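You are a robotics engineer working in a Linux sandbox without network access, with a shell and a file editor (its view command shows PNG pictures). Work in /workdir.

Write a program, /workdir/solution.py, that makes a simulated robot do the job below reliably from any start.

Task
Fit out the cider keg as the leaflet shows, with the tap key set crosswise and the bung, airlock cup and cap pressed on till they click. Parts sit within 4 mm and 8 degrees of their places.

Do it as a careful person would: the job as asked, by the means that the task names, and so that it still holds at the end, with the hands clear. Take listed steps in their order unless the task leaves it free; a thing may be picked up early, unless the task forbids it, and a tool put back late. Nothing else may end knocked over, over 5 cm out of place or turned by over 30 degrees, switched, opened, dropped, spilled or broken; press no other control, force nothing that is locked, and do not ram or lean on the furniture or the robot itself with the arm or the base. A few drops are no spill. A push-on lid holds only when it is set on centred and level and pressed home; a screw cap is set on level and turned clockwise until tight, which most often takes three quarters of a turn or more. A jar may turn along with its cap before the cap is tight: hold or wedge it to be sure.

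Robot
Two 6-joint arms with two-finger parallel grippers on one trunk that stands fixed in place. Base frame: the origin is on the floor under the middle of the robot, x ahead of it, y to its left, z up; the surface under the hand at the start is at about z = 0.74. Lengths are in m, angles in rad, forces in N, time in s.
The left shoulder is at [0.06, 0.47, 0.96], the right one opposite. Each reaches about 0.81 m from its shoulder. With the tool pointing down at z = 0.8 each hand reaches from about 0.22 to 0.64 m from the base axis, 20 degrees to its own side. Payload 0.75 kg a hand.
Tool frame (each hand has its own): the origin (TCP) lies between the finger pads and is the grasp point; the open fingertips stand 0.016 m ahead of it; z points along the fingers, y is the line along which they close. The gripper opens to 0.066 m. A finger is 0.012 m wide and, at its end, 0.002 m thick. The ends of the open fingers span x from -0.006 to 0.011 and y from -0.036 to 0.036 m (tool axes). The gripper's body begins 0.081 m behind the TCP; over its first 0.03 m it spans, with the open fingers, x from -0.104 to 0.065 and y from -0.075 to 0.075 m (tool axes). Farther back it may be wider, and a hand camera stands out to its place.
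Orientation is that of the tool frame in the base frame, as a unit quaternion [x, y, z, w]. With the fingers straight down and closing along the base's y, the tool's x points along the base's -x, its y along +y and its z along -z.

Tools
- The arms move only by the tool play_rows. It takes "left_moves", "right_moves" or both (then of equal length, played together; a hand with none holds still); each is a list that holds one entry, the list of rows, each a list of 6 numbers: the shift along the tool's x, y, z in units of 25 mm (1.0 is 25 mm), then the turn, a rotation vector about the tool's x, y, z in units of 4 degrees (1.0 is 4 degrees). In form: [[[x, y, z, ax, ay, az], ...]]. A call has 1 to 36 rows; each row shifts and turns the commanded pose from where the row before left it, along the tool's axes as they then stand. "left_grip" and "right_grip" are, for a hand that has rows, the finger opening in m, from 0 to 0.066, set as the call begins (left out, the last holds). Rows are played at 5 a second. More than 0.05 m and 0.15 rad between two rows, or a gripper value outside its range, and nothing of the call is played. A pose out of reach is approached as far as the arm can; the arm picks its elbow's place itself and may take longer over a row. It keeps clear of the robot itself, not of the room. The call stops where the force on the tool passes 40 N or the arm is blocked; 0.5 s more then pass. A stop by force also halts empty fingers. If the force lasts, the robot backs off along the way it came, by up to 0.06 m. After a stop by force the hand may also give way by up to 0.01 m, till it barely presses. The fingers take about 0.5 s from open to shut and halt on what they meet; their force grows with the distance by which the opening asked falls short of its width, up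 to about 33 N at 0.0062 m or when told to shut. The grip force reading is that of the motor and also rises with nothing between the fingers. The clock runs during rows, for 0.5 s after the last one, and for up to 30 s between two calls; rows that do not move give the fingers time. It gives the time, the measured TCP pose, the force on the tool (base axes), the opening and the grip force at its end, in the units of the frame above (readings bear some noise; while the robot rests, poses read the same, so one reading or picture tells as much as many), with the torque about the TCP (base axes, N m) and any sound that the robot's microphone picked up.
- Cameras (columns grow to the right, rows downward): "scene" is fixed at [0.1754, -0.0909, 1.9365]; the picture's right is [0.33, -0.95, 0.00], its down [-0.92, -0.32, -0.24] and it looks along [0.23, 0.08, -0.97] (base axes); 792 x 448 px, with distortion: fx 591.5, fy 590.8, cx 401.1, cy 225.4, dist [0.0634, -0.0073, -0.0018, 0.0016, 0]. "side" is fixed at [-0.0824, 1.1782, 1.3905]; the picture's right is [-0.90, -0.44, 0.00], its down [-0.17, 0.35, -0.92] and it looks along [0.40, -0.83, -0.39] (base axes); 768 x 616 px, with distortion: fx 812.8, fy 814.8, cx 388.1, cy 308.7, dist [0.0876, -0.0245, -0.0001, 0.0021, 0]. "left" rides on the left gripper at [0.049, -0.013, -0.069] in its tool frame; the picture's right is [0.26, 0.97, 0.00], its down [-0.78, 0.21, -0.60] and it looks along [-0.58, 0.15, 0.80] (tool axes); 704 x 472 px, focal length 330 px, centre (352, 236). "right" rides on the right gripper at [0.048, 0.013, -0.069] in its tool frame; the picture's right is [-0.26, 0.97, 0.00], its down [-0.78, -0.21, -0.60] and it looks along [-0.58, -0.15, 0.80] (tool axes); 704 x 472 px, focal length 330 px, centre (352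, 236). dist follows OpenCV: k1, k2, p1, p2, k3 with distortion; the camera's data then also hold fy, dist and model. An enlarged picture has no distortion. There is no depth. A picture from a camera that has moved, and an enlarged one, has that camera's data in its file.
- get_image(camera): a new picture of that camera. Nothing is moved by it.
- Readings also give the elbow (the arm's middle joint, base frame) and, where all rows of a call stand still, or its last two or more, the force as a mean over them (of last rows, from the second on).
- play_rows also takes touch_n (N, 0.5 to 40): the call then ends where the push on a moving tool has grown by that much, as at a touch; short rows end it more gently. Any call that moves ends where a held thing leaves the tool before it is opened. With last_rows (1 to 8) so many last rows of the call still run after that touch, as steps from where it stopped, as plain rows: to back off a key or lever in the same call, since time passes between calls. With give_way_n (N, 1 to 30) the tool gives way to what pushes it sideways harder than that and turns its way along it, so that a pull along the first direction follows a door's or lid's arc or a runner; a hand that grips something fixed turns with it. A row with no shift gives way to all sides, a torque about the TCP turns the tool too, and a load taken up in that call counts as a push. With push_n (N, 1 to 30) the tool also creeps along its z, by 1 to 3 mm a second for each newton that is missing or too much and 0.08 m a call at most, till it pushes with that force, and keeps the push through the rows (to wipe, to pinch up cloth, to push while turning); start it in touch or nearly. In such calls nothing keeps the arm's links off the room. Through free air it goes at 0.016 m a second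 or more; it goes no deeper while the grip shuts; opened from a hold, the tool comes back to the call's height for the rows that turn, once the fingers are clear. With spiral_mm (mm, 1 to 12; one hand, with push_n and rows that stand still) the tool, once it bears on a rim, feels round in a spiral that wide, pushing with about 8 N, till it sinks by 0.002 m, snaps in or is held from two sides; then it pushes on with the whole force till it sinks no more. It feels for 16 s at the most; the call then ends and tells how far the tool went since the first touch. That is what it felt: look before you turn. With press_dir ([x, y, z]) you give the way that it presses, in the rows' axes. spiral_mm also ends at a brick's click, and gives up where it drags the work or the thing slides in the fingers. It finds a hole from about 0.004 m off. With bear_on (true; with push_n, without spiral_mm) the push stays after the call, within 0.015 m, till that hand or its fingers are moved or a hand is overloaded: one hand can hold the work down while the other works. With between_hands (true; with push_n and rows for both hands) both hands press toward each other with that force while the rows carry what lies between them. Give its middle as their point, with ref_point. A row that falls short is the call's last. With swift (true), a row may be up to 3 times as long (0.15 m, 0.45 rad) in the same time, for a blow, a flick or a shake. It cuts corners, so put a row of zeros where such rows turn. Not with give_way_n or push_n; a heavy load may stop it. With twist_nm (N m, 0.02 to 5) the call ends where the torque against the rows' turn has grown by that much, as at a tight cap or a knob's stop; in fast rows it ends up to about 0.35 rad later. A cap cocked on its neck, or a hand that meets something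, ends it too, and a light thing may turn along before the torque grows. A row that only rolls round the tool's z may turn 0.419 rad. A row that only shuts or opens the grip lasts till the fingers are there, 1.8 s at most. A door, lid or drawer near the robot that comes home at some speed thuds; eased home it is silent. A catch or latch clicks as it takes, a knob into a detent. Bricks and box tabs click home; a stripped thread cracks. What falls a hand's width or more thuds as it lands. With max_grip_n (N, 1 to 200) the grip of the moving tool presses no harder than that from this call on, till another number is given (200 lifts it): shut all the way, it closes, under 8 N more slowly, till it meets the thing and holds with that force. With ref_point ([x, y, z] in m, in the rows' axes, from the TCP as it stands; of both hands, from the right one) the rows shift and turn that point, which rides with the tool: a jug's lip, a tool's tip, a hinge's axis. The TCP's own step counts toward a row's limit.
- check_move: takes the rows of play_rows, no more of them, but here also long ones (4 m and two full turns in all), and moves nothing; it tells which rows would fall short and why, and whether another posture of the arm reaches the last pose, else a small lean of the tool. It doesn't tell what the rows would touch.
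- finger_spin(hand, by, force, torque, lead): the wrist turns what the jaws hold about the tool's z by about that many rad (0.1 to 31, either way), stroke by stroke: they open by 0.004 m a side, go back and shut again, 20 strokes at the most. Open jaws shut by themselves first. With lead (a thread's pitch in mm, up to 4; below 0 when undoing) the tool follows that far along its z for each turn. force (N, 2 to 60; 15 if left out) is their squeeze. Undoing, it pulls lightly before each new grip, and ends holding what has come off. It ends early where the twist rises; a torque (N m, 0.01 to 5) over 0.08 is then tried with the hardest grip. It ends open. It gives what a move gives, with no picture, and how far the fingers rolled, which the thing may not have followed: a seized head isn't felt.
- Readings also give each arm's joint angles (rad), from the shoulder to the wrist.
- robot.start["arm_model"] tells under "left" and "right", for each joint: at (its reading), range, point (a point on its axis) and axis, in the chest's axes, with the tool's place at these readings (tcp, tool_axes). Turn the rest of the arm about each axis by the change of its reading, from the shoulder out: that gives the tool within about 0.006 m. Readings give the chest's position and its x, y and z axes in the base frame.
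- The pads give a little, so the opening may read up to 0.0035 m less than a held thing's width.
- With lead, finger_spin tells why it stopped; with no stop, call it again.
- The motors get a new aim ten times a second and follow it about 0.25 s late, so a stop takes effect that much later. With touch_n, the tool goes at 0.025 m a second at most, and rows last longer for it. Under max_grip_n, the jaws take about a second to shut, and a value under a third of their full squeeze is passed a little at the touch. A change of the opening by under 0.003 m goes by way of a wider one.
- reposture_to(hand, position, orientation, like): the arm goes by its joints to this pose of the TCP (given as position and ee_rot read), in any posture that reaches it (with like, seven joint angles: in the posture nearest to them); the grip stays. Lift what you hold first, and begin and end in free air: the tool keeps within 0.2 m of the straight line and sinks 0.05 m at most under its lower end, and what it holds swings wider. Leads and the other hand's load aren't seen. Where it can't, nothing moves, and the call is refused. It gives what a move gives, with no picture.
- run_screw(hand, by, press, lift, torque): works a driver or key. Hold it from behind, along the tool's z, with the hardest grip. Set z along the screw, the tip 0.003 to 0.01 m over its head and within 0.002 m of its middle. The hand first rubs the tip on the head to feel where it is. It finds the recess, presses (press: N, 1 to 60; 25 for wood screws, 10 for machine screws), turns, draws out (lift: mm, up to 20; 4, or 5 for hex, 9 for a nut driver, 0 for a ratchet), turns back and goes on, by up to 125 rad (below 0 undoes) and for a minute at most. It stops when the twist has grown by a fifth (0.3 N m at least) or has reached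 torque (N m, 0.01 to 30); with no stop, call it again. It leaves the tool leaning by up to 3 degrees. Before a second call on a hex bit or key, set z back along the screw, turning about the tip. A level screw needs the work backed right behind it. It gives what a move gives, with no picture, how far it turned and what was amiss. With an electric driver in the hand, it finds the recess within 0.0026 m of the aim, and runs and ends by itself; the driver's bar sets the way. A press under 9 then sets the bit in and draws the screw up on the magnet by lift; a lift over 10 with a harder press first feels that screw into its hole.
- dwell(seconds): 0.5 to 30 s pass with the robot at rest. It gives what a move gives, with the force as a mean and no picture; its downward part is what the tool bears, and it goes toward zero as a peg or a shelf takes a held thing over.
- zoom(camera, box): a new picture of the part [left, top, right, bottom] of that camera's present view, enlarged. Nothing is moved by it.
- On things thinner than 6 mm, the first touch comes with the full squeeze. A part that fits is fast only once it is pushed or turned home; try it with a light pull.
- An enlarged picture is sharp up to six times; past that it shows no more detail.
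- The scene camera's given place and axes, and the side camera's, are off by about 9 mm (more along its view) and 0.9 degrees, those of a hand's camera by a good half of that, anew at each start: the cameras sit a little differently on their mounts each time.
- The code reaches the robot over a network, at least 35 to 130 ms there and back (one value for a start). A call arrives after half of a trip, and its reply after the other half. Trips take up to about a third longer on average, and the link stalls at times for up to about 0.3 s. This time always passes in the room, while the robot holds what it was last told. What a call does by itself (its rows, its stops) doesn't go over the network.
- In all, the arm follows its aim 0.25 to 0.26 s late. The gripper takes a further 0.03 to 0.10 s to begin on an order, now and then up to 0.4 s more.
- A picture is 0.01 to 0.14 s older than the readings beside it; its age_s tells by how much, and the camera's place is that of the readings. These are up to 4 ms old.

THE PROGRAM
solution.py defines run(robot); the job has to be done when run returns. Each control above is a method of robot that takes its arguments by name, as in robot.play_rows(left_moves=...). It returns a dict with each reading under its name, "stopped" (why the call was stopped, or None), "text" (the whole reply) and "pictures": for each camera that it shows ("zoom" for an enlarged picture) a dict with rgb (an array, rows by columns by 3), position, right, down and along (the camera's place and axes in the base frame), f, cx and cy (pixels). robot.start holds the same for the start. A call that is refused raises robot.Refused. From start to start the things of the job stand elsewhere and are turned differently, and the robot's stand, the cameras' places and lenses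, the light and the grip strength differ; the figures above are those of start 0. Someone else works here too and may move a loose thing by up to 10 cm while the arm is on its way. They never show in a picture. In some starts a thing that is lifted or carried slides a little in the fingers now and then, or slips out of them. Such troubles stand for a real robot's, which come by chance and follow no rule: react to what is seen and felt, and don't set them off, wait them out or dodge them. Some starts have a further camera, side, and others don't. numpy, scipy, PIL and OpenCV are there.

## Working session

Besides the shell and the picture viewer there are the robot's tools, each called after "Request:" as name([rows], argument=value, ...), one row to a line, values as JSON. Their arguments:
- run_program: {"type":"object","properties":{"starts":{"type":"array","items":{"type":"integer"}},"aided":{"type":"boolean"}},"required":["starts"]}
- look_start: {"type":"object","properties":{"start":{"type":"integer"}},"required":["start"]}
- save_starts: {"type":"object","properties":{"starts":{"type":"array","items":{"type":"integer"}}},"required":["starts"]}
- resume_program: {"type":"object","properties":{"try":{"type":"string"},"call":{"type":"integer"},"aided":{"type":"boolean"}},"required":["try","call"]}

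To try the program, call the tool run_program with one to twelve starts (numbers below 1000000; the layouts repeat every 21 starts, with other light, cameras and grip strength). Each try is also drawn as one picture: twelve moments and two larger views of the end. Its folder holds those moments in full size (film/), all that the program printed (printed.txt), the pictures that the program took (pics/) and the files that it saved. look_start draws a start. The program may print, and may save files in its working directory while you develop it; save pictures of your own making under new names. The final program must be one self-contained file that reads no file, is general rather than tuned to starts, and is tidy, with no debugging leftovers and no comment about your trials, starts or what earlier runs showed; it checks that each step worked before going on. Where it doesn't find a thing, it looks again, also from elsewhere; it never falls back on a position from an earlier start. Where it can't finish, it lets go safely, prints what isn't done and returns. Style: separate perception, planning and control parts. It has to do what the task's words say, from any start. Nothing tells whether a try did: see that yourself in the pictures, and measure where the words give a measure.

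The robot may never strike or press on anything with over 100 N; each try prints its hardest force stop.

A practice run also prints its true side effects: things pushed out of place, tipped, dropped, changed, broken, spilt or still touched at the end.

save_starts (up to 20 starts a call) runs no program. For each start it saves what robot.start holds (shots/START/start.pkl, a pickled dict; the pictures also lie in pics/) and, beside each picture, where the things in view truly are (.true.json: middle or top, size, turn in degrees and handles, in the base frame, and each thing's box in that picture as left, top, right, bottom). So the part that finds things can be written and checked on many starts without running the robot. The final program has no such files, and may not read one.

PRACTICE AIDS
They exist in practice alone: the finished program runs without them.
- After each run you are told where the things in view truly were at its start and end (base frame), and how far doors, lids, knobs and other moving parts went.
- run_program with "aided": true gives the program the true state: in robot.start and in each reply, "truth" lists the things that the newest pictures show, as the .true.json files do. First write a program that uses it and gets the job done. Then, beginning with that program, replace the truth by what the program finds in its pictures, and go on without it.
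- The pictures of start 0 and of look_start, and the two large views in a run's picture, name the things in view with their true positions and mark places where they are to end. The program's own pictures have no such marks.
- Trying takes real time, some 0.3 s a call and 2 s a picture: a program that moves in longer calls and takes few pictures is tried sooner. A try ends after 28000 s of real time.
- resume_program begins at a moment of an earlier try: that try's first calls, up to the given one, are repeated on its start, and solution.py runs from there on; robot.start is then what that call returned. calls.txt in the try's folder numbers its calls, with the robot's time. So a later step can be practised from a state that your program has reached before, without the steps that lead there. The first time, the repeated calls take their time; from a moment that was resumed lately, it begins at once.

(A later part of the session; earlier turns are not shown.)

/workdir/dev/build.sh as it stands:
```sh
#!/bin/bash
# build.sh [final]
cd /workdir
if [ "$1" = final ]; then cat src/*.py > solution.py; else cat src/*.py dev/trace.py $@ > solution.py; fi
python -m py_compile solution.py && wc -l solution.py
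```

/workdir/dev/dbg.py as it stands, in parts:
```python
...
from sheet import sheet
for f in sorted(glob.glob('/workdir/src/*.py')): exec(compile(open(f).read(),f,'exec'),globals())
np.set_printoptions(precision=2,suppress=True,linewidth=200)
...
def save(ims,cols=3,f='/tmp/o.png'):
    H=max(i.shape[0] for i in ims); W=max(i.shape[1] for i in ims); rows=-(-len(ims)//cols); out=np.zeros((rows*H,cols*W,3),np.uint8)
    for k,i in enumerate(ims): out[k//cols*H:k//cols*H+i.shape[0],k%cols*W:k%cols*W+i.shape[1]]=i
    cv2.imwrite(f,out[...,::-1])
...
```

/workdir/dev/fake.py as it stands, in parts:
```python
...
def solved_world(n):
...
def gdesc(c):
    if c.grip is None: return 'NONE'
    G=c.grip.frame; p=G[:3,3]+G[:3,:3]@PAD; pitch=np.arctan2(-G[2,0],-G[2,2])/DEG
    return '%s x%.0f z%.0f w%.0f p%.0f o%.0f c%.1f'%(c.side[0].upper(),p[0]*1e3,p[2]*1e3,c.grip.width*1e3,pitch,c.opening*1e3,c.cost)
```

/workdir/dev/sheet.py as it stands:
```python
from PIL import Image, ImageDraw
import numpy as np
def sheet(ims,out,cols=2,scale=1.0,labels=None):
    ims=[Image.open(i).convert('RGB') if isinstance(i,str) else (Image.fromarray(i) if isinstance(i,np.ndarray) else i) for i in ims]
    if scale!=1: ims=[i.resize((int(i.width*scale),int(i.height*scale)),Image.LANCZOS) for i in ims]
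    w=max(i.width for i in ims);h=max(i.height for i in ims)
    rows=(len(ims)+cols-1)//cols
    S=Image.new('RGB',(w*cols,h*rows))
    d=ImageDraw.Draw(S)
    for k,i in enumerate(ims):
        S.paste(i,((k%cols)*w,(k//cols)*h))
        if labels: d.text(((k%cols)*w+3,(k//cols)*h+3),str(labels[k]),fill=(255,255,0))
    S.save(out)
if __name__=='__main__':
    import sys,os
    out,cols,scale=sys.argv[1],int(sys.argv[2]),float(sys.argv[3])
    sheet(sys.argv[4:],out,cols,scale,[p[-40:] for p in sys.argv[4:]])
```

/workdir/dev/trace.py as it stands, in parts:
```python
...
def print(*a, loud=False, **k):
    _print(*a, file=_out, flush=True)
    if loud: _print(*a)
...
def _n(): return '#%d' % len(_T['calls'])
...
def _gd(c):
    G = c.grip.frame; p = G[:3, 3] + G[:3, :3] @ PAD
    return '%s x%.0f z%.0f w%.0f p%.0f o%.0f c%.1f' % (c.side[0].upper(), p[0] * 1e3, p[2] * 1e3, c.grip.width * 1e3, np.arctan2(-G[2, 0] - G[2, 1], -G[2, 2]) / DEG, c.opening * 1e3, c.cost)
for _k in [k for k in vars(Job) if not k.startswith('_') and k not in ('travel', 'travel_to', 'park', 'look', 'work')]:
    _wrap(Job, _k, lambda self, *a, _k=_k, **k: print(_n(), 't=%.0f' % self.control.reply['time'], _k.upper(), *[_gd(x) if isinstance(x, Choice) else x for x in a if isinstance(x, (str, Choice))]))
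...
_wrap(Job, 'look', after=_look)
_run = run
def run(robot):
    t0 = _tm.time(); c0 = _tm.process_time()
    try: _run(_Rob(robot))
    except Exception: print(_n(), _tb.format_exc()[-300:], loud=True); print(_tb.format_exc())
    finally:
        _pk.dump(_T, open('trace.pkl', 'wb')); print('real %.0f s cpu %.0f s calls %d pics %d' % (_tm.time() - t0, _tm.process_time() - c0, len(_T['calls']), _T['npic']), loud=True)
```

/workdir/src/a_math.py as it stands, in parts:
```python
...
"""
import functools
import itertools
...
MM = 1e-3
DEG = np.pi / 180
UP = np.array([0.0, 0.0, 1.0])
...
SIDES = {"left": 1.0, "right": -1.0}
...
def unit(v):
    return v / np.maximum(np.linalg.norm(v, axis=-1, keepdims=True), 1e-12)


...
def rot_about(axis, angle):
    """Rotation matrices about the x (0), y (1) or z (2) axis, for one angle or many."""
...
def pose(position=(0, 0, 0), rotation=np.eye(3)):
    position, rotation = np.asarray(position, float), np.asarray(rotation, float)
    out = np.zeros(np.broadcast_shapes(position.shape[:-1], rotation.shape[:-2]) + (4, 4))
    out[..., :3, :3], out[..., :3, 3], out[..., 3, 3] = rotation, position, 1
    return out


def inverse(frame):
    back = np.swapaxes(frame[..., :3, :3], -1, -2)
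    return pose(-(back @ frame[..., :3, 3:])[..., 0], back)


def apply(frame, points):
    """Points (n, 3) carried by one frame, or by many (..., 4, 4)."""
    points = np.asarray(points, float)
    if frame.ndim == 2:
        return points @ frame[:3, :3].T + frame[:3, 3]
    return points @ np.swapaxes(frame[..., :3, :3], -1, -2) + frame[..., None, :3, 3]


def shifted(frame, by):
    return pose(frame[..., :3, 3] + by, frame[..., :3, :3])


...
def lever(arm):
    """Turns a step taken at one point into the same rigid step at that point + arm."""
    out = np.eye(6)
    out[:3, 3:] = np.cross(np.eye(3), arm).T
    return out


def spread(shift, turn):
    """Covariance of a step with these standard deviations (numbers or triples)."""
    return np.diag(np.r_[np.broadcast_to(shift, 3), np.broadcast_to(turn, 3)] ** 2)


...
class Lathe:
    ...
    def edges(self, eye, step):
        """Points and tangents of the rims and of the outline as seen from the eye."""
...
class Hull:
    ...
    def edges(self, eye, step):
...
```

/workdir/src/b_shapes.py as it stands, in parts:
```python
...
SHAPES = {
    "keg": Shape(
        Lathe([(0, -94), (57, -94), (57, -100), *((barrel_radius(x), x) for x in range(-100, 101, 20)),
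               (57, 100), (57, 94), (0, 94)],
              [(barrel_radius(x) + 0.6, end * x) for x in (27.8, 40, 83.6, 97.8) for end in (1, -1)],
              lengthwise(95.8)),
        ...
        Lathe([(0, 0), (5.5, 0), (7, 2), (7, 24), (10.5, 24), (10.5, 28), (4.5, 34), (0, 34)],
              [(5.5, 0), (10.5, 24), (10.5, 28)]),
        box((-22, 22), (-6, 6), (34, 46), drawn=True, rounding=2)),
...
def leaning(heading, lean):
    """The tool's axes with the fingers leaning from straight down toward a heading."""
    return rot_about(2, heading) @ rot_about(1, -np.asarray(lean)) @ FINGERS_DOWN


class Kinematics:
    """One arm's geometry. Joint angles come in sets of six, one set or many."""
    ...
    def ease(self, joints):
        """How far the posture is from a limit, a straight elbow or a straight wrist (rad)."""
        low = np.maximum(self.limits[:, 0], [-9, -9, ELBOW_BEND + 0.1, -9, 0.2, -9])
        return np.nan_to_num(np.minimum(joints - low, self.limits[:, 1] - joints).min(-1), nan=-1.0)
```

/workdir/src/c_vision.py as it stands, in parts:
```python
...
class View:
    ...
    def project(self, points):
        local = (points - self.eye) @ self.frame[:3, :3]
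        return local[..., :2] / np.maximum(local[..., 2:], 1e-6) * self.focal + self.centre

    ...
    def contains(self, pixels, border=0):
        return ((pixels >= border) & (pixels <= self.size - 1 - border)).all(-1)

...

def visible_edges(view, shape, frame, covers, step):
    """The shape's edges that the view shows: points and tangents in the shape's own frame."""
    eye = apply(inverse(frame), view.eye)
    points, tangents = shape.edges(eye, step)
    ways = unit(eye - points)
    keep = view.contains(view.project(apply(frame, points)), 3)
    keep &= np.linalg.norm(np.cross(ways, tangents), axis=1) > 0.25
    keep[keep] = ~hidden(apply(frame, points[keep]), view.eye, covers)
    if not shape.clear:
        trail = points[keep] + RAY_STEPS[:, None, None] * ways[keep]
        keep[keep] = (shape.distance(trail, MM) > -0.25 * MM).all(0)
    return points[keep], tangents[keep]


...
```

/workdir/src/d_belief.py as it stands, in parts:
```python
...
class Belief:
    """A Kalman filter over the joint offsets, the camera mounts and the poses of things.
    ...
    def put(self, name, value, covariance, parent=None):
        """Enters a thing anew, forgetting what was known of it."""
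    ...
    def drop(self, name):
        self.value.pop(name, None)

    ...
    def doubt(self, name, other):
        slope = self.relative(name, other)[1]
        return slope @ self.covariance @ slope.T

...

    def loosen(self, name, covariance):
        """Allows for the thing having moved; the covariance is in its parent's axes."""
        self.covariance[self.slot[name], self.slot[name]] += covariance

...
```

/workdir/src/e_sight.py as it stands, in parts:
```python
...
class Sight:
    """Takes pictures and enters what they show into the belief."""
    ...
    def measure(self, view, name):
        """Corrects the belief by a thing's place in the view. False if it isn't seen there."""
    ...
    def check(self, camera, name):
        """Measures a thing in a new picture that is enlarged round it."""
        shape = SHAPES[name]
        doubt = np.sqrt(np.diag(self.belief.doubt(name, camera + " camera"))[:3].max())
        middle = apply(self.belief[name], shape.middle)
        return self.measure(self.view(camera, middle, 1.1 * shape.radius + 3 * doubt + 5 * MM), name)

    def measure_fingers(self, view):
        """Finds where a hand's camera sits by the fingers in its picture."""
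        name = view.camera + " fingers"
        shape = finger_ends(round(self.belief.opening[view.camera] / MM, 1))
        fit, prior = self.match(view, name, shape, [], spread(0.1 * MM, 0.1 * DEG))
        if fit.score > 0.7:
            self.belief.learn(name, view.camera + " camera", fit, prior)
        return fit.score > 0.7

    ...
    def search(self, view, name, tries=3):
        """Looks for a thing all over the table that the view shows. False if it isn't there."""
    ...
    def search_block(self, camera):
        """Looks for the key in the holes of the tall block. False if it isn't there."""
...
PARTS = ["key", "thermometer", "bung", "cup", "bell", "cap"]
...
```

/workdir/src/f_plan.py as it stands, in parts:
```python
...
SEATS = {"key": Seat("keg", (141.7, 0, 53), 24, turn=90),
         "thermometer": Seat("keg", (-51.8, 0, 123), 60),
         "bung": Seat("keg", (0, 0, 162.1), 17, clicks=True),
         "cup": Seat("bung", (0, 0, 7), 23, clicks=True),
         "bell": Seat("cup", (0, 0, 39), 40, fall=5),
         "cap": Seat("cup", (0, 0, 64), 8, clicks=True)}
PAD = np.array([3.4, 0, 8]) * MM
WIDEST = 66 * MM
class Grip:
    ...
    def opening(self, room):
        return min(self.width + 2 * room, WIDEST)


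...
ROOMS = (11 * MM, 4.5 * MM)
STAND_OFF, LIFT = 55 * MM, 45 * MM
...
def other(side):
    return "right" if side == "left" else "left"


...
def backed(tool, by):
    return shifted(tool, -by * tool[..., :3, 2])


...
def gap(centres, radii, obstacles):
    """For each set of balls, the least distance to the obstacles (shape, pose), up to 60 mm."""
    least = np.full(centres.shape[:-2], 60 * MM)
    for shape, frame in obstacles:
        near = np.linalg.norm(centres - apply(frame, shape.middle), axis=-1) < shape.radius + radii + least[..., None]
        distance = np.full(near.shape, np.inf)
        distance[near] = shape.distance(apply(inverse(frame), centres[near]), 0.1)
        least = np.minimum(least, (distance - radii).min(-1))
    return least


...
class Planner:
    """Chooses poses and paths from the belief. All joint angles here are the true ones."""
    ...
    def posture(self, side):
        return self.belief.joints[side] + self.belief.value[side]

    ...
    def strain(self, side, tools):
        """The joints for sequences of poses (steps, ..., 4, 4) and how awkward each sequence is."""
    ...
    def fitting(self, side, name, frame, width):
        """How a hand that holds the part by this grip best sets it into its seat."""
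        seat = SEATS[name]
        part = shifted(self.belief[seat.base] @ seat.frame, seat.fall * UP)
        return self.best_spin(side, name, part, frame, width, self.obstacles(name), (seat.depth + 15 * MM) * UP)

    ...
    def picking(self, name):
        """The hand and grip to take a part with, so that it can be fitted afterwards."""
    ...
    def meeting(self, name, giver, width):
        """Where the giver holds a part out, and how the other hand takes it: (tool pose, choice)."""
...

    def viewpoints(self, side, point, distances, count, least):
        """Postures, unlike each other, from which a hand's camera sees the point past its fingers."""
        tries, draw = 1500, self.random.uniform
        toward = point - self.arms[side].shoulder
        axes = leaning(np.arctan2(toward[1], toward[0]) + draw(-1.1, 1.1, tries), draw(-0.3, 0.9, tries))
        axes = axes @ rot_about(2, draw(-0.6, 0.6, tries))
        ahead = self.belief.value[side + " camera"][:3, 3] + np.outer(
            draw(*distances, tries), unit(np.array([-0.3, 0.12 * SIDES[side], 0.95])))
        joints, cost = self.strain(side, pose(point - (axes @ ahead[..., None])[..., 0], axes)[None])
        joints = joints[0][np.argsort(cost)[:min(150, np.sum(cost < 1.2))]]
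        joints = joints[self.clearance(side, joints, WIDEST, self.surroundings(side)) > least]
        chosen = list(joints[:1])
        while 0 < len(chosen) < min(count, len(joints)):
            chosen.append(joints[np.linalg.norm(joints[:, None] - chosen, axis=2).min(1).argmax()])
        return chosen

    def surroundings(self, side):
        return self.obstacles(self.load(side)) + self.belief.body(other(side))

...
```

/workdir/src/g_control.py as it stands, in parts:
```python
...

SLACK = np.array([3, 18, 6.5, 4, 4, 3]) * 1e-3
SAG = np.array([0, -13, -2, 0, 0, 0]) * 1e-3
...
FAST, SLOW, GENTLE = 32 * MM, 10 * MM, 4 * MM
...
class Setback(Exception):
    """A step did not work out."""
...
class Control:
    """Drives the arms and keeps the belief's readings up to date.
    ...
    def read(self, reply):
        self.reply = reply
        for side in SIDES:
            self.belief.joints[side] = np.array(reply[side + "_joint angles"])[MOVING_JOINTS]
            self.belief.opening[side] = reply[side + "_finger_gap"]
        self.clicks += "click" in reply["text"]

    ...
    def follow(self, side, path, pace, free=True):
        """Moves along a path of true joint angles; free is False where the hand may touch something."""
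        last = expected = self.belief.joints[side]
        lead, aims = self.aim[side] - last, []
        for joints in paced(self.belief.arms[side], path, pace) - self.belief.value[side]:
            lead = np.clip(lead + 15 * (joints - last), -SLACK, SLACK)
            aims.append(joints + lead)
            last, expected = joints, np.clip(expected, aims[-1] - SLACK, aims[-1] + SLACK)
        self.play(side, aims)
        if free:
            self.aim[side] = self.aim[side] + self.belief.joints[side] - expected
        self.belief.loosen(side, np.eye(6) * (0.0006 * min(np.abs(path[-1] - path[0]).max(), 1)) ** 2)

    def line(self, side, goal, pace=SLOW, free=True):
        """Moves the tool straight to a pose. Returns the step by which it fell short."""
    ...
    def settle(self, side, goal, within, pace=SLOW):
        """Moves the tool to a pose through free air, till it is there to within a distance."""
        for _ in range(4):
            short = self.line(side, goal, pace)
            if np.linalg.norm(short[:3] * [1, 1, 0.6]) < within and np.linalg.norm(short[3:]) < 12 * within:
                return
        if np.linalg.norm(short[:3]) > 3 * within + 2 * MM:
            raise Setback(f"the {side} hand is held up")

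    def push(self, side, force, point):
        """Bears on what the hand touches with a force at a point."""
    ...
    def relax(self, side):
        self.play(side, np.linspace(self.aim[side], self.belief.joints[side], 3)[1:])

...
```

View /tmp/o.png

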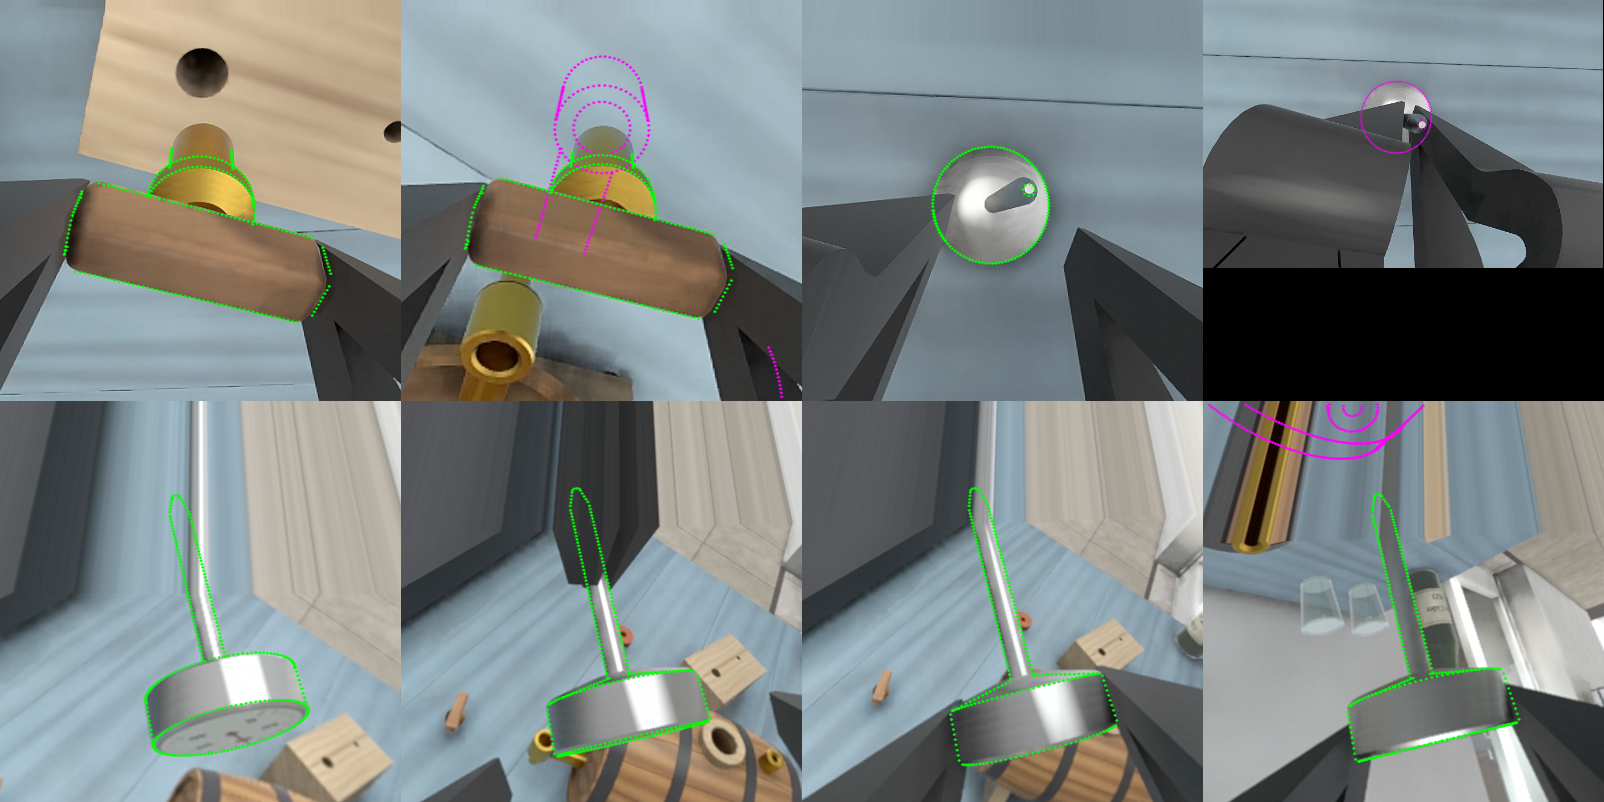

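```bash
cd /workdir; python - <<'EOF'
def sub(f,*pairs):
    p='/workdir/src/'+f; s=open(p).read()
    for a,b in pairs:
        assert a in s,(f,a); s=s.replace(a,b)
    open(p,'w').write(s)
open('/workdir/dev/ed.py','w').write('''def sub(f,*pairs):
    p='/workdir/'+(f if '/' in f else 'src/'+f); s=open(p).read()
    for a,b in pairs:
        assert s.count(a)==1,(f,s.count(a),a); s=s.replace(a,b)
    open(p,'w').write(s)
def between(f,a,b,new):
    p='/workdir/'+(f if '/' in f else 'src/'+f); s=open(p).read(); i=s.index(a); j=s.index(b,i) if b else len(s)
    open(p,'w').write(s[:i]+new+s[j:])
''')
exec(open('/workdir/dev/ed.py').read())
sub('b_shapes.py',('[(5.5, 0), (10.5, 24), (10.5, 28)]','[(5.5, 0), (7, 2), (10.5, 24), (10.5, 28)]'))
between('c_vision.py','def visible_edges','    keep &= np.linalg.norm(np.cross(ways','''def visible_edges(view, shape, frame, covers, step):
    """The shape's edges that the view shows: points and tangents in the shape's own frame.

    The points are a step apart at the shape's middle, and closer where it is nearer the camera.
    """
    eye = apply(inverse(frame), view.eye)
    points, tangents = shape.edges(eye, step / 3)
    ways = unit(eye - points)
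    shares = np.linalg.norm(eye - shape.middle) / np.linalg.norm(eye - points, axis=1) / 3
    keep = np.diff(np.floor(np.cumsum(shares)), prepend=0) > 0
    keep &= view.contains(view.project(apply(frame, points)), 3)
''')
sub('d_belief.py',('''    def loosen(self, name, covariance):
        """Allows for the thing having moved; the covariance is in its parent's axes."""
''','''    def loosen(self, name, covariance, pivot=None):
        """Allows for the thing having moved, round a pivot; both are given in its parent's frame."""
        if pivot is not None:
            shift = lever(self.value[name][:3, 3] - pivot)
            covariance = shift @ covariance @ shift.T
'''))
sub('g_control.py',('SLACK = np.array([3, 18, 6.5, 4, 4, 3])','SLACK = np.array([2.7, 18, 6.5, 2, 2, 3.5])'),
 ('''        if free:
            self.aim[side] = self.aim[side] + self.belief.joints[side] - expected
        self.belief.loosen(side, np.eye(6) * (0.0006 * min(np.abs(path[-1] - path[0]).max(), 1)) ** 2)
''','''        size, surprise = min(np.abs(path[-1] - path[0]).max(), 1), self.belief.joints[side] - expected
        if free:
            self.aim[side] = self.aim[side] + surprise - np.clip((0.55 - 0.4 * size) * surprise, -0.003, 0.003)
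        self.belief.loosen(side, np.eye(6) * (0.0006 * size) ** 2)
'''),
 ('lead + 15 * (joints - last)','lead + 8 * (joints - last)'),
 ('''        for _ in range(4):
            short = self.line(side, goal, pace)
            if np.linalg.norm(short[:3] * [1, 1, 0.6]) < within and np.linalg.norm(short[3:]) < 12 * within:
                return
        if np.linalg.norm(short[:3]) > 3 * within + 2 * MM:''','''        for _ in range(4):
            short = self.line(side, goal, pace)
            if np.linalg.norm(short[:3] * [1, 1, 0.5]) < within and np.linalg.norm(short[3:]) < 12 * within:
                return
        if np.linalg.norm(short[:3]) > 2 * within + 3 * MM:'''))
between('f_plan.py','    def viewpoints','    def surroundings','''    def viewpoints(self, side, point, distances):
        """Free postures from which a hand's camera sees the point past its fingers, the easiest first."""
        tries, draw = 3000, self.random.uniform
        toward = point - self.arms[side].shoulder
        axes = leaning(np.arctan2(toward[1], toward[0]) + draw(-1.4, 1.4, tries), draw(-0.4, 1.1, tries))
        axes = axes @ rot_about(2, draw(-1.2, 1.2, tries))
        ahead = self.belief.value[side + " camera"][:3, 3] + np.outer(
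            draw(*distances, tries), unit(np.array([-0.3, 0.12 * SIDES[side], 0.95])))
        joints, cost = self.strain(side, pose(point - (axes @ ahead[..., None])[..., 0], axes)[None])
        joints = joints[0][np.argsort(cost)[:min(400, np.sum(cost < 1.2))]]
        return joints[self.clearance(side, joints, WIDEST, self.surroundings(side)) > 55 * MM]

    def least_known(self, side, postures, name):
        """The posture in which it is least sure where the hand's camera would see a thing."""
        belief, doubts = copy.copy(self.belief), []
        for joints in postures:
            belief.joints = {**belief.joints, side: joints - belief.value[side]}
            doubts.append(np.diag(belief.doubt(name, side + " camera")) @ np.repeat([1, 0.02], 3))
        return postures[np.argmax(doubts)]

    def farthest_clear(self, side, tools):
        """The joints for the last of a row of poses up to which the way is free, or None."""
        joints, load = self.arms[side].joints(np.array(tools)), self.load(side)
        good = np.logical_and.accumulate(self.arms[side].ease(joints) > 0.05)
        if not good[0]:
            return None
        clearance = self.clearance(side, joints[good], self.belief.opening[side], self.surroundings(side),
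                                   load and (load, self.belief.value[load]))
        return joints[np.sum(np.logical_and.accumulate(clearance[1:] > min(clearance[0], 15 * MM) - 2 * MM))]

''')
sub('a_math.py',('import functools','import copy\nimport functools'))
sub('e_sight.py',('''    def measure_fingers(''','''    def confirm(self, side, names, within=np.inf):
        """Measures things with a hand's camera and returns those that aren't seen.

        The scene camera is asked too if one isn't seen, or if the last one's place beside
        the first is less sure than within.
        """
        view = self.view(side)
        unseen = [name for name in names if not self.measure(view, name)]
        if unseen or np.diag(self.belief.doubt(names[-1], names[0]))[:2].max() > within ** 2:
            points = np.array([apply(self.belief[name], SHAPES[name].middle) for name in names])
            view = self.view("scene", points.mean(0), 0.13)
            unseen = [name for name in names if not self.measure(view, name) and name in unseen]
        return unseen

    def measure_fingers('''))
EOF
cat > src/h_job.py <<'EOF'


# ======================================================================================
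# The job
# ======================================================================================

SURVEY = ["keg", "leaflet", "tall block", "low block", "key", "bung", "cap", "bell", "thermometer", "cup"]
ATTEMPTS = 6

# How far a thing may be from where it is believed: after the fingers shut on it, after it
# was carried or pressed, after it was let go in its seat, and after it stood unwatched.
GRASPED = spread((1.0 * MM, 0.3 * MM, 1.0 * MM), (1.5 * DEG, 2.5 * DEG, 1.5 * DEG))
CARRIED = spread((2.0 * MM, 0.2 * MM, 2.0 * MM), (0.7 * DEG, 3 * DEG, 0.7 * DEG))
SEATED = spread((0.4 * MM, 0.4 * MM, 3 * MM), (1 * DEG, 1 * DEG, 3 * DEG))
UNWATCHED = spread((0.5 * MM, 0.5 * MM, 0), (0, 0, 0.1 * DEG))


class Job:
    def __init__(self, robot):
        self.belief = Belief({side: Kinematics(side, robot.start) for side in SIDES})
        self.control = Control(robot, self.belief)
        self.sight = Sight(robot, self.belief)
        self.planner = Planner(self.belief)
        self.held, self.fitted = None, set()

    # ----- getting about -----

    def travel(self, side, goal, wanted=35 * MM):
        path = None if goal is None else self.planner.path(side, goal, self.belief.opening[side], wanted)
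        if path is None:
            raise Setback(f"there is no free way for the {side} arm")
        self.control.follow(side, path, FAST)

    def park(self, side):
        tool = pose((0.25, 0.62 * SIDES[side], 1.08), leaning(0.6 * SIDES[side], 0))
        if np.linalg.norm(self.belief[side][:3, 3] - tool[:3, 3]) > 0.05:
            self.travel(side, self.belief.arms[side].joints(tool))

    def approach(self, side, tool_at, look, last):
        """Brings the tool in along tool_at(distance), looking again at each stage."""
        distances = np.array([15, 35, 55, 80, 110]) * MM
        self.travel(side, self.planner.farthest_clear(side, [tool_at(distance) for distance in distances]))
        for distance in (55 * MM, 20 * MM):
            if np.linalg.norm(self.belief[side][:3, 3] - tool_at(0)[:3, 3]) > distance + 10 * MM:
                look()
                self.control.line(side, tool_at(distance))
        look()
        self.control.settle(side, tool_at(last), 1.0 * MM)

    # ----- finding things -----

    def survey(self):
        for side in SIDES:
            self.park(side)
        view = self.sight.view("scene")
        for name in SURVEY:
            if name in self.fitted or name in self.belief and self.belief.parent[name] in SIDES:
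                continue
            if name in self.belief and self.sight.check("scene", name):
                continue
            self.belief.drop(name)
            if not (name == "key" and "tall block" in self.belief and self.sight.search_block("scene")):
                self.sight.search(view, name)

    def calibrate(self, side):
        """Learns the arm's errors from views of its own fingers and of the keg."""
        self.sight.measure_fingers(self.sight.view(side))
        postures = self.planner.viewpoints(side, apply(self.belief["keg"], (0, 0, 0.12)), (0.24, 0.4))
        for count in range(5):
            self.travel(side, self.planner.least_known(side, postures, "keg") if count else postures[0], 50 * MM)
            if not self.sight.measure(self.sight.view(side), "keg"):
                raise Setback("the keg is not where it was")
        self.park(side)

    # ----- taking a part -----

    def grasp(self, name, choice):
        side, belief, control = choice.side, self.belief, self.control

        def look():
            if not self.sight.check(side, name):
                raise Setback(f"the {name} is not where it was")

        control.grip(side, choice.opening)
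        self.approach(side, lambda back: backed(belief[name] @ choice.frame, back), look, 0)
        if abs(control.grip(side, 0) - choice.grip.width + 1.5 * MM) > 4.5 * MM:
            raise Setback(f"the fingers missed the {name}")
        held = inverse(belief[side]) @ belief[name]
        belief.put(name, shifted(held, [0, -(held @ choice.frame)[1, 3], 0]), np.zeros((6, 6)), side)
        belief.loosen(name, GRASPED, PAD)
        self.held = choice

    def pick(self, name):
        choice = self.planner.picking(name)
        if choice.grip is None:
            raise Setback(f"no hand can take the {name}")
        side = choice.side
        self.park(other(side))
        rise = LIFT + (SEATS[name].depth if self.belief.parent[name] else 0)
        self.grasp(name, choice)
        self.control.line(side, shifted(self.belief[side], rise * UP))
        self.sight.check(side, name)

    def pass_over(self, name):
        giver, width = self.held.side, self.held.grip.width
        offer, choice = self.planner.meeting(name, giver, width)
        if choice is None:
            raise Setback(f"the {name} can't be handed over")
        self.travel(giver, self.belief.arms[giver].joints(offer))
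        self.control.relax(giver)
        self.belief.loosen(name, CARRIED, PAD)
        self.grasp(name, choice)
        self.control.grip(giver, min(width + 2 * ROOMS[1], WIDEST))
        self.control.line(giver, backed(self.belief[giver], STAND_OFF))
        self.sight.check(choice.side, name)

    # ----- fitting a part -----

    def look(self, side, name):
        names = list(dict.fromkeys(("keg", SEATS[name].base, name)))
        for thing in self.sight.confirm(side, names, 0.8 * MM):
            if thing in ("keg", name):
                raise Setback(f"the {thing} is not where it was")

    def offset(self, name):
        """A part's pose in the frame of its seat."""
        return inverse(self.belief[SEATS[name].base] @ SEATS[name].frame) @ self.belief[name]

    def insert(self, name, choice):
        side, seat, belief, control = choice.side, SEATS[name], self.belief, self.control
        spin = choice.frame @ belief.value[name]

        def tool_at(above):
            return shifted(belief[seat.base] @ seat.frame @ spin @ inverse(belief.value[name]),
                           (seat.depth + above) * UP)

        def look():
            belief.loosen(name, CARRIED, PAD)
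            self.look(side, name)

        self.park(other(side))
        belief.loosen("keg", UNWATCHED)
        self.approach(side, tool_at, look, 4 * MM)
        control.line(side, tool_at(-8 * MM), GENTLE, free=False)
        look()
        if self.offset(name)[2, 3] > seat.depth - 3 * MM:
            raise Setback(f"the {name} doesn't go in")
        control.line(side, tool_at(seat.fall - seat.depth), GENTLE, free=False)
        clicks = control.clicks
        for force in (8, 14, 20, 26) if seat.clicks else () if seat.fall else (4,):
            control.push(side, -force * UP, belief[name][:3, 3])
            if control.clicks > clicks:
                break
        control.relax(side)
        look()
        control.grip(side, choice.opening)
        self.held = None
        belief.put(name, seat.frame @ spin, SEATED, seat.base)
        control.line(side, backed(belief[side], STAND_OFF))
        self.look(side, name)
        self.fitted.add(name)

    def fit(self, name):
        if name not in self.belief:
            raise Setback(f"the {name} is not to be seen")
        if self.held is None:
            self.pick(name)
        for _ in range(4):
            side, grip = self.held.side, self.held.grip
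            choice = self.planner.fitting(side, name, inverse(self.belief.value[name]), grip.width)
            if grip.fits and np.isfinite(choice.cost):
                return self.insert(name, choice)
            self.pass_over(name)
        raise Setback(f"no hand can fit the {name}")

    # ----- the whole job -----

    def recover(self):
        """Gets both hands clear after a setback and looks the table over again."""
        belief, control = self.belief, self.control
        if self.held and belief.opening[self.held.side] < self.held.grip.width - 4.5 * MM:
            belief.drop(self.planner.load(self.held.side))
            self.held = None
        for side in sorted(SIDES, key=lambda side: self.planner.load(side) is not None):
            if self.planner.load(side) is None:
                control.grip(side, min(belief.opening[side] + 2 * ROOMS[1], WIDEST))
            for _ in range(3):
                if self.planner.elbow_room(side) < 25 * MM:
                    control.line(side, shifted(belief[side], 30 * MM * UP) if self.planner.load(side)
                                 else backed(belief[side], 30 * MM), free=False)
        self.survey()

    def attempt(self, step, *arguments):
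        for count in range(ATTEMPTS):
            try:
                if count:
                    self.recover()
                return step(*arguments)
            except Setback as setback:
                self.note(setback)
        raise Setback("it failed")

    def note(self, setback):
        pass

    def work(self):
        self.survey()
        for side in SIDES:
            self.attempt(self.calibrate, side)
        for name in PARTS:
            self.attempt(self.fit, name)
        for side in SIDES:
            self.park(side)


def run(robot):
    Job(robot).work()
EOF
python - <<'EOF'
exec(open('/workdir/dev/ed.py').read())
sub('f_plan.py',('''    def surroundings(''','''    def elbow_room(self, side):
        """How far the arm and its load now are from everything else."""
        load = self.load(side)
        return self.clearance(side, self.posture(side)[None], self.belief.opening[side], self.surroundings(side),
                              load and (load, self.belief.value[load]))[0]

    def surroundings('''))
sub('dev/trace.py',("('travel', 'travel_to', 'park', 'look', 'work')","('travel', 'approach', 'park', 'look', 'work', 'offset', 'attempt', 'note')"),
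 ("_run = run","Job.note = lambda self, e: print(_n(), 'SETBACK', e, loud=True)\n_run = run"),
 ("    G = c.grip.frame; p","    if c.grip is None: return 'o%.0f c%.1f' % (c.opening * 1e3, c.cost)\n    G = c.grip.frame; p"),
 ("print(_n(), _tb.format_exc()[-300:], loud=True)","print(_n(), _tb.format_exc()[-160:], loud=True)"))
EOF
dev/build.sh
```

```text
1750 solution.py
```

Request:
run_program(starts=[0,2,3])

```text
start 0: the program ran to its end; ended at 18 s after 16 calls; force stops 0; side effects: none; picture: runs/015_start0/film.png
truly, at the start (base frame, m): oak keg middle [0.424, 0.105, 0.831], turned -160.0 degrees; tap key middle [0.545, 0.334, 0.811], turned -112.0 degrees; dial thermometer middle [0.291, 0.416, 0.778], turned -178.0 degrees; airlock bell middle [0.446, -0.281, 0.763], turned 42.0 degrees; bored bung middle [0.403, 0.336, 0.755], turned -109.0 degrees; airlock cup middle [0.323, -0.269, 0.779], turned -42.0 degrees; airlock cap middle [0.434, -0.351, 0.753], turned -129.0 degrees; low fitting block middle [0.54, -0.2, 0.754], turned -90.0 degrees; tall fitting block middle [0.557, 0.364, 0.776], turned -112.0 degrees
truly, at the end (base frame, m): oak keg middle [0.424, 0.105, 0.831], turned -160.0 degrees; tap key middle [0.545, 0.334, 0.811], turned -112.0 degrees; dial thermometer middle [0.291, 0.416, 0.778], turned -178.0 degrees; airlock bell middle [0.446, -0.281, 0.763], turned 42.0 degrees; bored bung middle [0.403, 0.336, 0.755], turned -109.0 degrees; airlock cup middle [0.323, -0.269, 0.779], turned -42.0 degrees; airlock cap middle [0.434, -0.351, 0.753], turned -129.0 degrees
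#16 MM)
                                                                                    ~~~~~~~~^^^
IndexError: index 0 is out of bounds for axis 0 with size 0

real 28 s cpu 8 s calls 16 pics 14

start 2: the program ran to its end; ended at 18 s after 14 calls; force stops 0; side effects: none; picture: runs/015_start2/film.png
truly, at the start (base frame, m): oak keg middle [0.47, -0.101, 0.831], turned 52.0 degrees; tap key middle [0.638, 0.147, 0.811], turned -64.0 degrees; dial thermometer middle [0.476, 0.417, 0.778], turned -38.0 degrees; airlock bell middle [0.456, -0.295, 0.763], turned -92.0 degrees; bored bung middle [0.427, 0.088, 0.755], turned -91.0 degrees; airlock cup middle [0.588, -0.422, 0.779], turned 28.0 degrees; airlock cap middle [0.379, -0.354, 0.753], turned 96.0 degrees; low fitting block middle [0.54, -0.3, 0.754], turned -90.0 degrees
truly, at the end (base frame, m): oak keg middle [0.47, -0.101, 0.831], turned 52.0 degrees; tap key middle [0.638, 0.147, 0.811], turned -64.0 degrees; dial thermometer middle [0.476, 0.417, 0.778], turned -38.0 degrees; airlock bell middle [0.456, -0.295, 0.763], turned -92.0 degrees; bored bung middle [0.427, 0.088, 0.755], turned -91.0 degrees; airlock cup middle [0.588, -0.422, 0.779], turned 28.0 degrees; airlock cap middle [0.379, -0.354, 0.753], turned 96.0 degrees
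#14 MM)
                                                                                    ~~~~~~~~^^^
IndexError: index 0 is out of bounds for axis 0 with size 0

real 25 s cpu 8 s calls 14 pics 12

start 3: the program ran to its end; ended at 17 s after 14 calls; force stops 0; side effects: none; picture: runs/015_start3/film.png
truly, at the start (base frame, m): oak keg middle [0.382, 0.025, 0.831], turned 103.0 degrees; tap key middle [0.579, 0.273, 0.811], turned -97.0 degrees; dial thermometer middle [0.605, 0.214, 0.778], turned -75.0 degrees; airlock bell middle [0.555, -0.126, 0.763], turned 78.0 degrees; bored bung middle [0.397, 0.309, 0.755], turned -70.0 degrees; airlock cup middle [0.554, -0.074, 0.779], turned -13.0 degrees; airlock cap middle [0.54, -0.419, 0.753], turned 30.0 degrees; low fitting block middle [0.54, -0.25, 0.754], turned -90.0 degrees; tall fitting block middle [0.583, 0.306, 0.776], turned -97.0 degrees
truly, at the end (base frame, m): oak keg middle [0.382, 0.025, 0.831], turned 103.0 degrees; tap key middle [0.579, 0.273, 0.811], turned -97.0 degrees; dial thermometer middle [0.605, 0.214, 0.778], turned -75.0 degrees; airlock bell middle [0.555, -0.126, 0.763], turned 78.0 degrees; bored bung middle [0.397, 0.309, 0.755], turned -70.0 degrees; airlock cup middle [0.554, -0.074, 0.779], turned -13.0 degrees; airlock cap middle [0.54, -0.419, 0.753], turned 30.0 degrees
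#14 MM)
                                                                                    ~~~~~~~~^^^
IndexError: index 0 is out of bounds for axis 0 with size 0

real 25 s cpu 7 s calls 14 pics 12
```

```bash
cd /workdir; sed -i 's/centres\[near\]), 0.1)/centres[near]), 0.11)/; s/self.surroundings(side)) > 55 \* MM/self.surroundings(side)) > 50 * MM/' src/f_plan.py
cat > dev/sim.py <<'EOF'
exec(open('/workdir/dev/dbg.py').read()); exec(open('/workdir/dev/fake.py').read())
import traceback
class Ideal(Control):
    def __init__(s,job): s.job=job; s.belief=job.belief; s.clicks=0; s.worst=1; s.n=0
    def follow(s,side,path,pace,free=True,**k):
        s.belief.joints[side]=path[-1]-s.belief.value[side]; s.n+=1
    def push(s,*a,**k): s.clicks+=1
    def relax(s,*a): pass
    def grip(s,side,o,*a):
        s.belief.opening[side]=o if o>0 else s.job._w-1.5*MM; return s.belief.opening[side]
class Blind(Sight):
    def __init__(s,B): s.belief=B
    def view(s,*a): return None
    def measure(s,*a): return True
    def check(s,*a): return True
    def measure_fingers(s,*a): return True
    def confirm(s,*a): return []
def simulate(n,tweak=None):
    R,B,S=solved_world(n); J=Job.__new__(Job); J.belief=B; J.planner=Planner(B); J.sight=Blind(B); J.control=Ideal(J); J.held=None; J.fitted=set(); J.__dict__.update(getattr(Job,'_sim',{}))
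    if tweak: tweak(B)
    row=[]; g=J.grasp
    def grasp(name,c): J._w=c.grip.width; row.append(name[:3]+' '+gdesc(c)); return g(name,c)
    J.grasp=grasp; J.note=lambda e: row.append('!'+str(e)); t=time.time()
    try:
        for side in SIDES: J.calibrate(side)
        for name in PARTS:
            try: J.fit(name)
            except Setback as e:
                row.append('!!'+str(e)); J.held=None; B.put(name,SEATS[name].frame,SEATED,SEATS[name].base)
                for side in SIDES: B.joints[side]=B.arms[side].joints(pose((0.25,0.62*SIDES[side],1.08),leaning(0.6*SIDES[side],0)))
        for side in SIDES: J.park(side)
    except Exception as e: row.append(traceback.format_exc()[-400:])
    print(n,'%.0fs'%(time.time()-t),' | '.join(row),flush=True); return J
if __name__=='__main__':
    for n in eval(sys.argv[1]): simulate(n)
EOF
export OMP_NUM_THREADS=1; (python dev/sim.py "range(0,21,2)" > /tmp/s1.txt 2>&1 &  python dev/sim.py "range(1,21,2)" > /tmp/s2.txt 2>&1; wait); sort -n /tmp/s1.txt /tmp/s2.txt | sed 's/ x0 z[0-9]*//g; s/ o[0-9]* / /g'
```

```text
0 5s key L w44 p15 c1.1 | the L w6 p155 c8.3 | the R w40 p60 c1.3 | bun L w36 p30 c0.6 | cup R w36 p50 c0.7 | bel R w22 p50 c1.1 | cap R w42 p50 c1.0
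1 4s key L w44 p15 c2.3 | the L w40 p40 c0.9 | bun L w36 p30 c0.6 | !!no hand can take the cup | bel R w22 p40 c0.8 | cap R w42 p40 c0.8
2 4s key L x-15 z40 w12 p40 c3.8 | the L w6 p180 c7.2 | the R w40 p30 c0.1 | bun R w36 p40 c1.1 | cup R w36 p30 c0.3 | bel R w22 p30 c0.7 | cap R w42 p30 c0.7
3 5s key L w44 p15 c1.1 | the L w6 p-135 c8.2 | the R w40 p30 c0.1 | bun L w36 p30 c0.5 | cup R w36 p30 c0.6 | bel R w22 p30 c0.7 | cap R w42 p30 c0.7
4 6s key L x-15 z40 w12 p40 c10.8 | key R x-15 z40 w12 p60 c3.4 | the L w6 p180 c7.2 | the R w40 p40 c0.2 | bun L w36 p30 c1.4 | cup R w36 p30 c0.3 | bel R w22 p40 c1.3 | cap R w42 p30 c0.7
5 7s key L w44 p40 c17.3 | key R w14 p-115 c10.1 | key L x-15 z40 w12 p40 c3.1 | the L w6 p180 c7.2 | the R w40 p30 c0.1 | bun L w36 p30 c0.5 | cup R w36 p30 c0.3 | bel L w22 p30 c0.7 | cap R w42 p30 c0.7
6 4s key L x-15 z40 w12 p40 c10.8 | key R x-15 z40 w12 p60 c3.4 | the L w6 p180 c7.2 | the R w40 p30 c0.1 | bun L w36 p30 c0.8 | cup R w36 p30 c0.3 | bel R w22 p40 c1.1 | cap R w42 p30 c0.7
7 3s key L w44 p15 c1.1 | the L w6 p-155 c7.2 | the R w40 p30 c0.1 | bun L w36 p30 c0.5 | cup L w36 p30 c0.2 | bel L w22 p40 c0.9 | cap R w42 p30 c0.7
8 3s key L x15 z40 w12 p-50 c11.5 | key R x-15 z40 w12 p30 c3.2 | the L w6 p155 c7.5 | the R w40 p50 c0.4 | bun L w36 p40 c0.6 | cup R w36 p40 c0.4 | bel R w22 p40 c0.8 | cap R w42 p40 c0.8
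9 5s !!no hand can take the key | the L w6 p155 c8.5 | the R w40 p60 c1.5 | bun L w36 p30 c0.5 | cup L w36 p30 c0.3 | bel L w22 p40 c1.5 | cap R w42 p30 c16.6 | cap L w42 p-155 c10.0 | cap R w42 p80 c3.0
10 3s key L x-15 z40 w12 p40 c11.7 | key R x-15 z40 w12 p70 c4.4 | the L w6 p180 c7.2 | the R w40 p30 c0.1 | bun R w36 p40 c1.3 | cup R w36 p30 c0.3 | bel R w22 p30 c0.7 | cap R w42 p30 c0.8
11 3s !!no hand can take the key | the L w6 p180 c7.2 | the R w40 p40 c0.2 | bun L w36 p30 c0.5 | cup R w36 p40 c0.4 | bel R w22 p40 c1.0 | cap R w42 p40 c0.9
12 3s key L w44 p30 c1.4 | the L w6 p180 c7.5 | the R w40 p50 c0.4 | bun L w36 p50 c1.1 | cup R w36 p40 c0.4 | bel R w22 p40 c0.8 | cap R w42 p40 c0.8
13 3s !!no hand can take the key | the L w6 p180 c7.9 | the R w40 p50 c0.8 | bun R w36 p40 c0.8 | cup R w36 p50 c0.7 | bel R w22 p50 c1.0 | cap R w42 p50 c1.0
14 3s key L w44 p-0 c1.7 | the L w40 p70 c3.9 | bun L w36 p15 c0.6 | cup L w36 p30 c0.3 | bel L w22 p40 c2.2 | cap R w42 p50 c2.3
15 3s !!no hand can take the key | the L w6 p180 c7.3 | the R w40 p40 c0.3 | bun L w36 p50 c1.7 | cup R w36 p40 c0.4 | bel R w22 p40 c0.8 | cap R w42 p40 c0.8
16 3s key L w44 p30 c17.7 | key R w14 p135 c10.7 | key L x-15 z40 w12 p50 c3.7 | the L w6 p180 c7.1 | the R w40 p30 c0.1 | bun L w36 p40 c1.2 | cup R w36 p30 c0.3 | bel R w22 p30 c0.7 | cap R w42 p30 c0.7
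17 3s !!no hand can take the key | the L w6 p180 c7.5 | the R w40 p50 c0.5 | bun R w36 p40 c1.5 | cup R w36 p40 c0.4 | bel R w22 p40 c1.0 | cap R w42 p40 c0.8
18 3s key L x-15 z40 w12 p40 c3.3 | the L w40 p30 c0.4 | bun L w36 p40 c1.3 | cup R w36 p30 c0.3 | bel R w22 p40 c0.8 | cap R w42 p30 c0.7
19 3s !!no hand can take the key | the L w6 p-135 c7.7 | the R w40 p40 c0.2 | bun L w36 p15 c0.5 | cup R w36 p40 c0.7 | bel R w22 p40 c0.9 | cap R w42 p40 c0.8
20 4s key L w44 p15 c1.2 | the L w6 p180 c7.2 | the R w40 p30 c0.1 | bun L w36 p30 c0.5 | cup L w36 p30 c0.2 | bel R w22 p30 c0.7 | cap R w42 p40 c1.5
```

```bash
cd /workdir
dev/build.sh
```

```text
1750 solution.py
```

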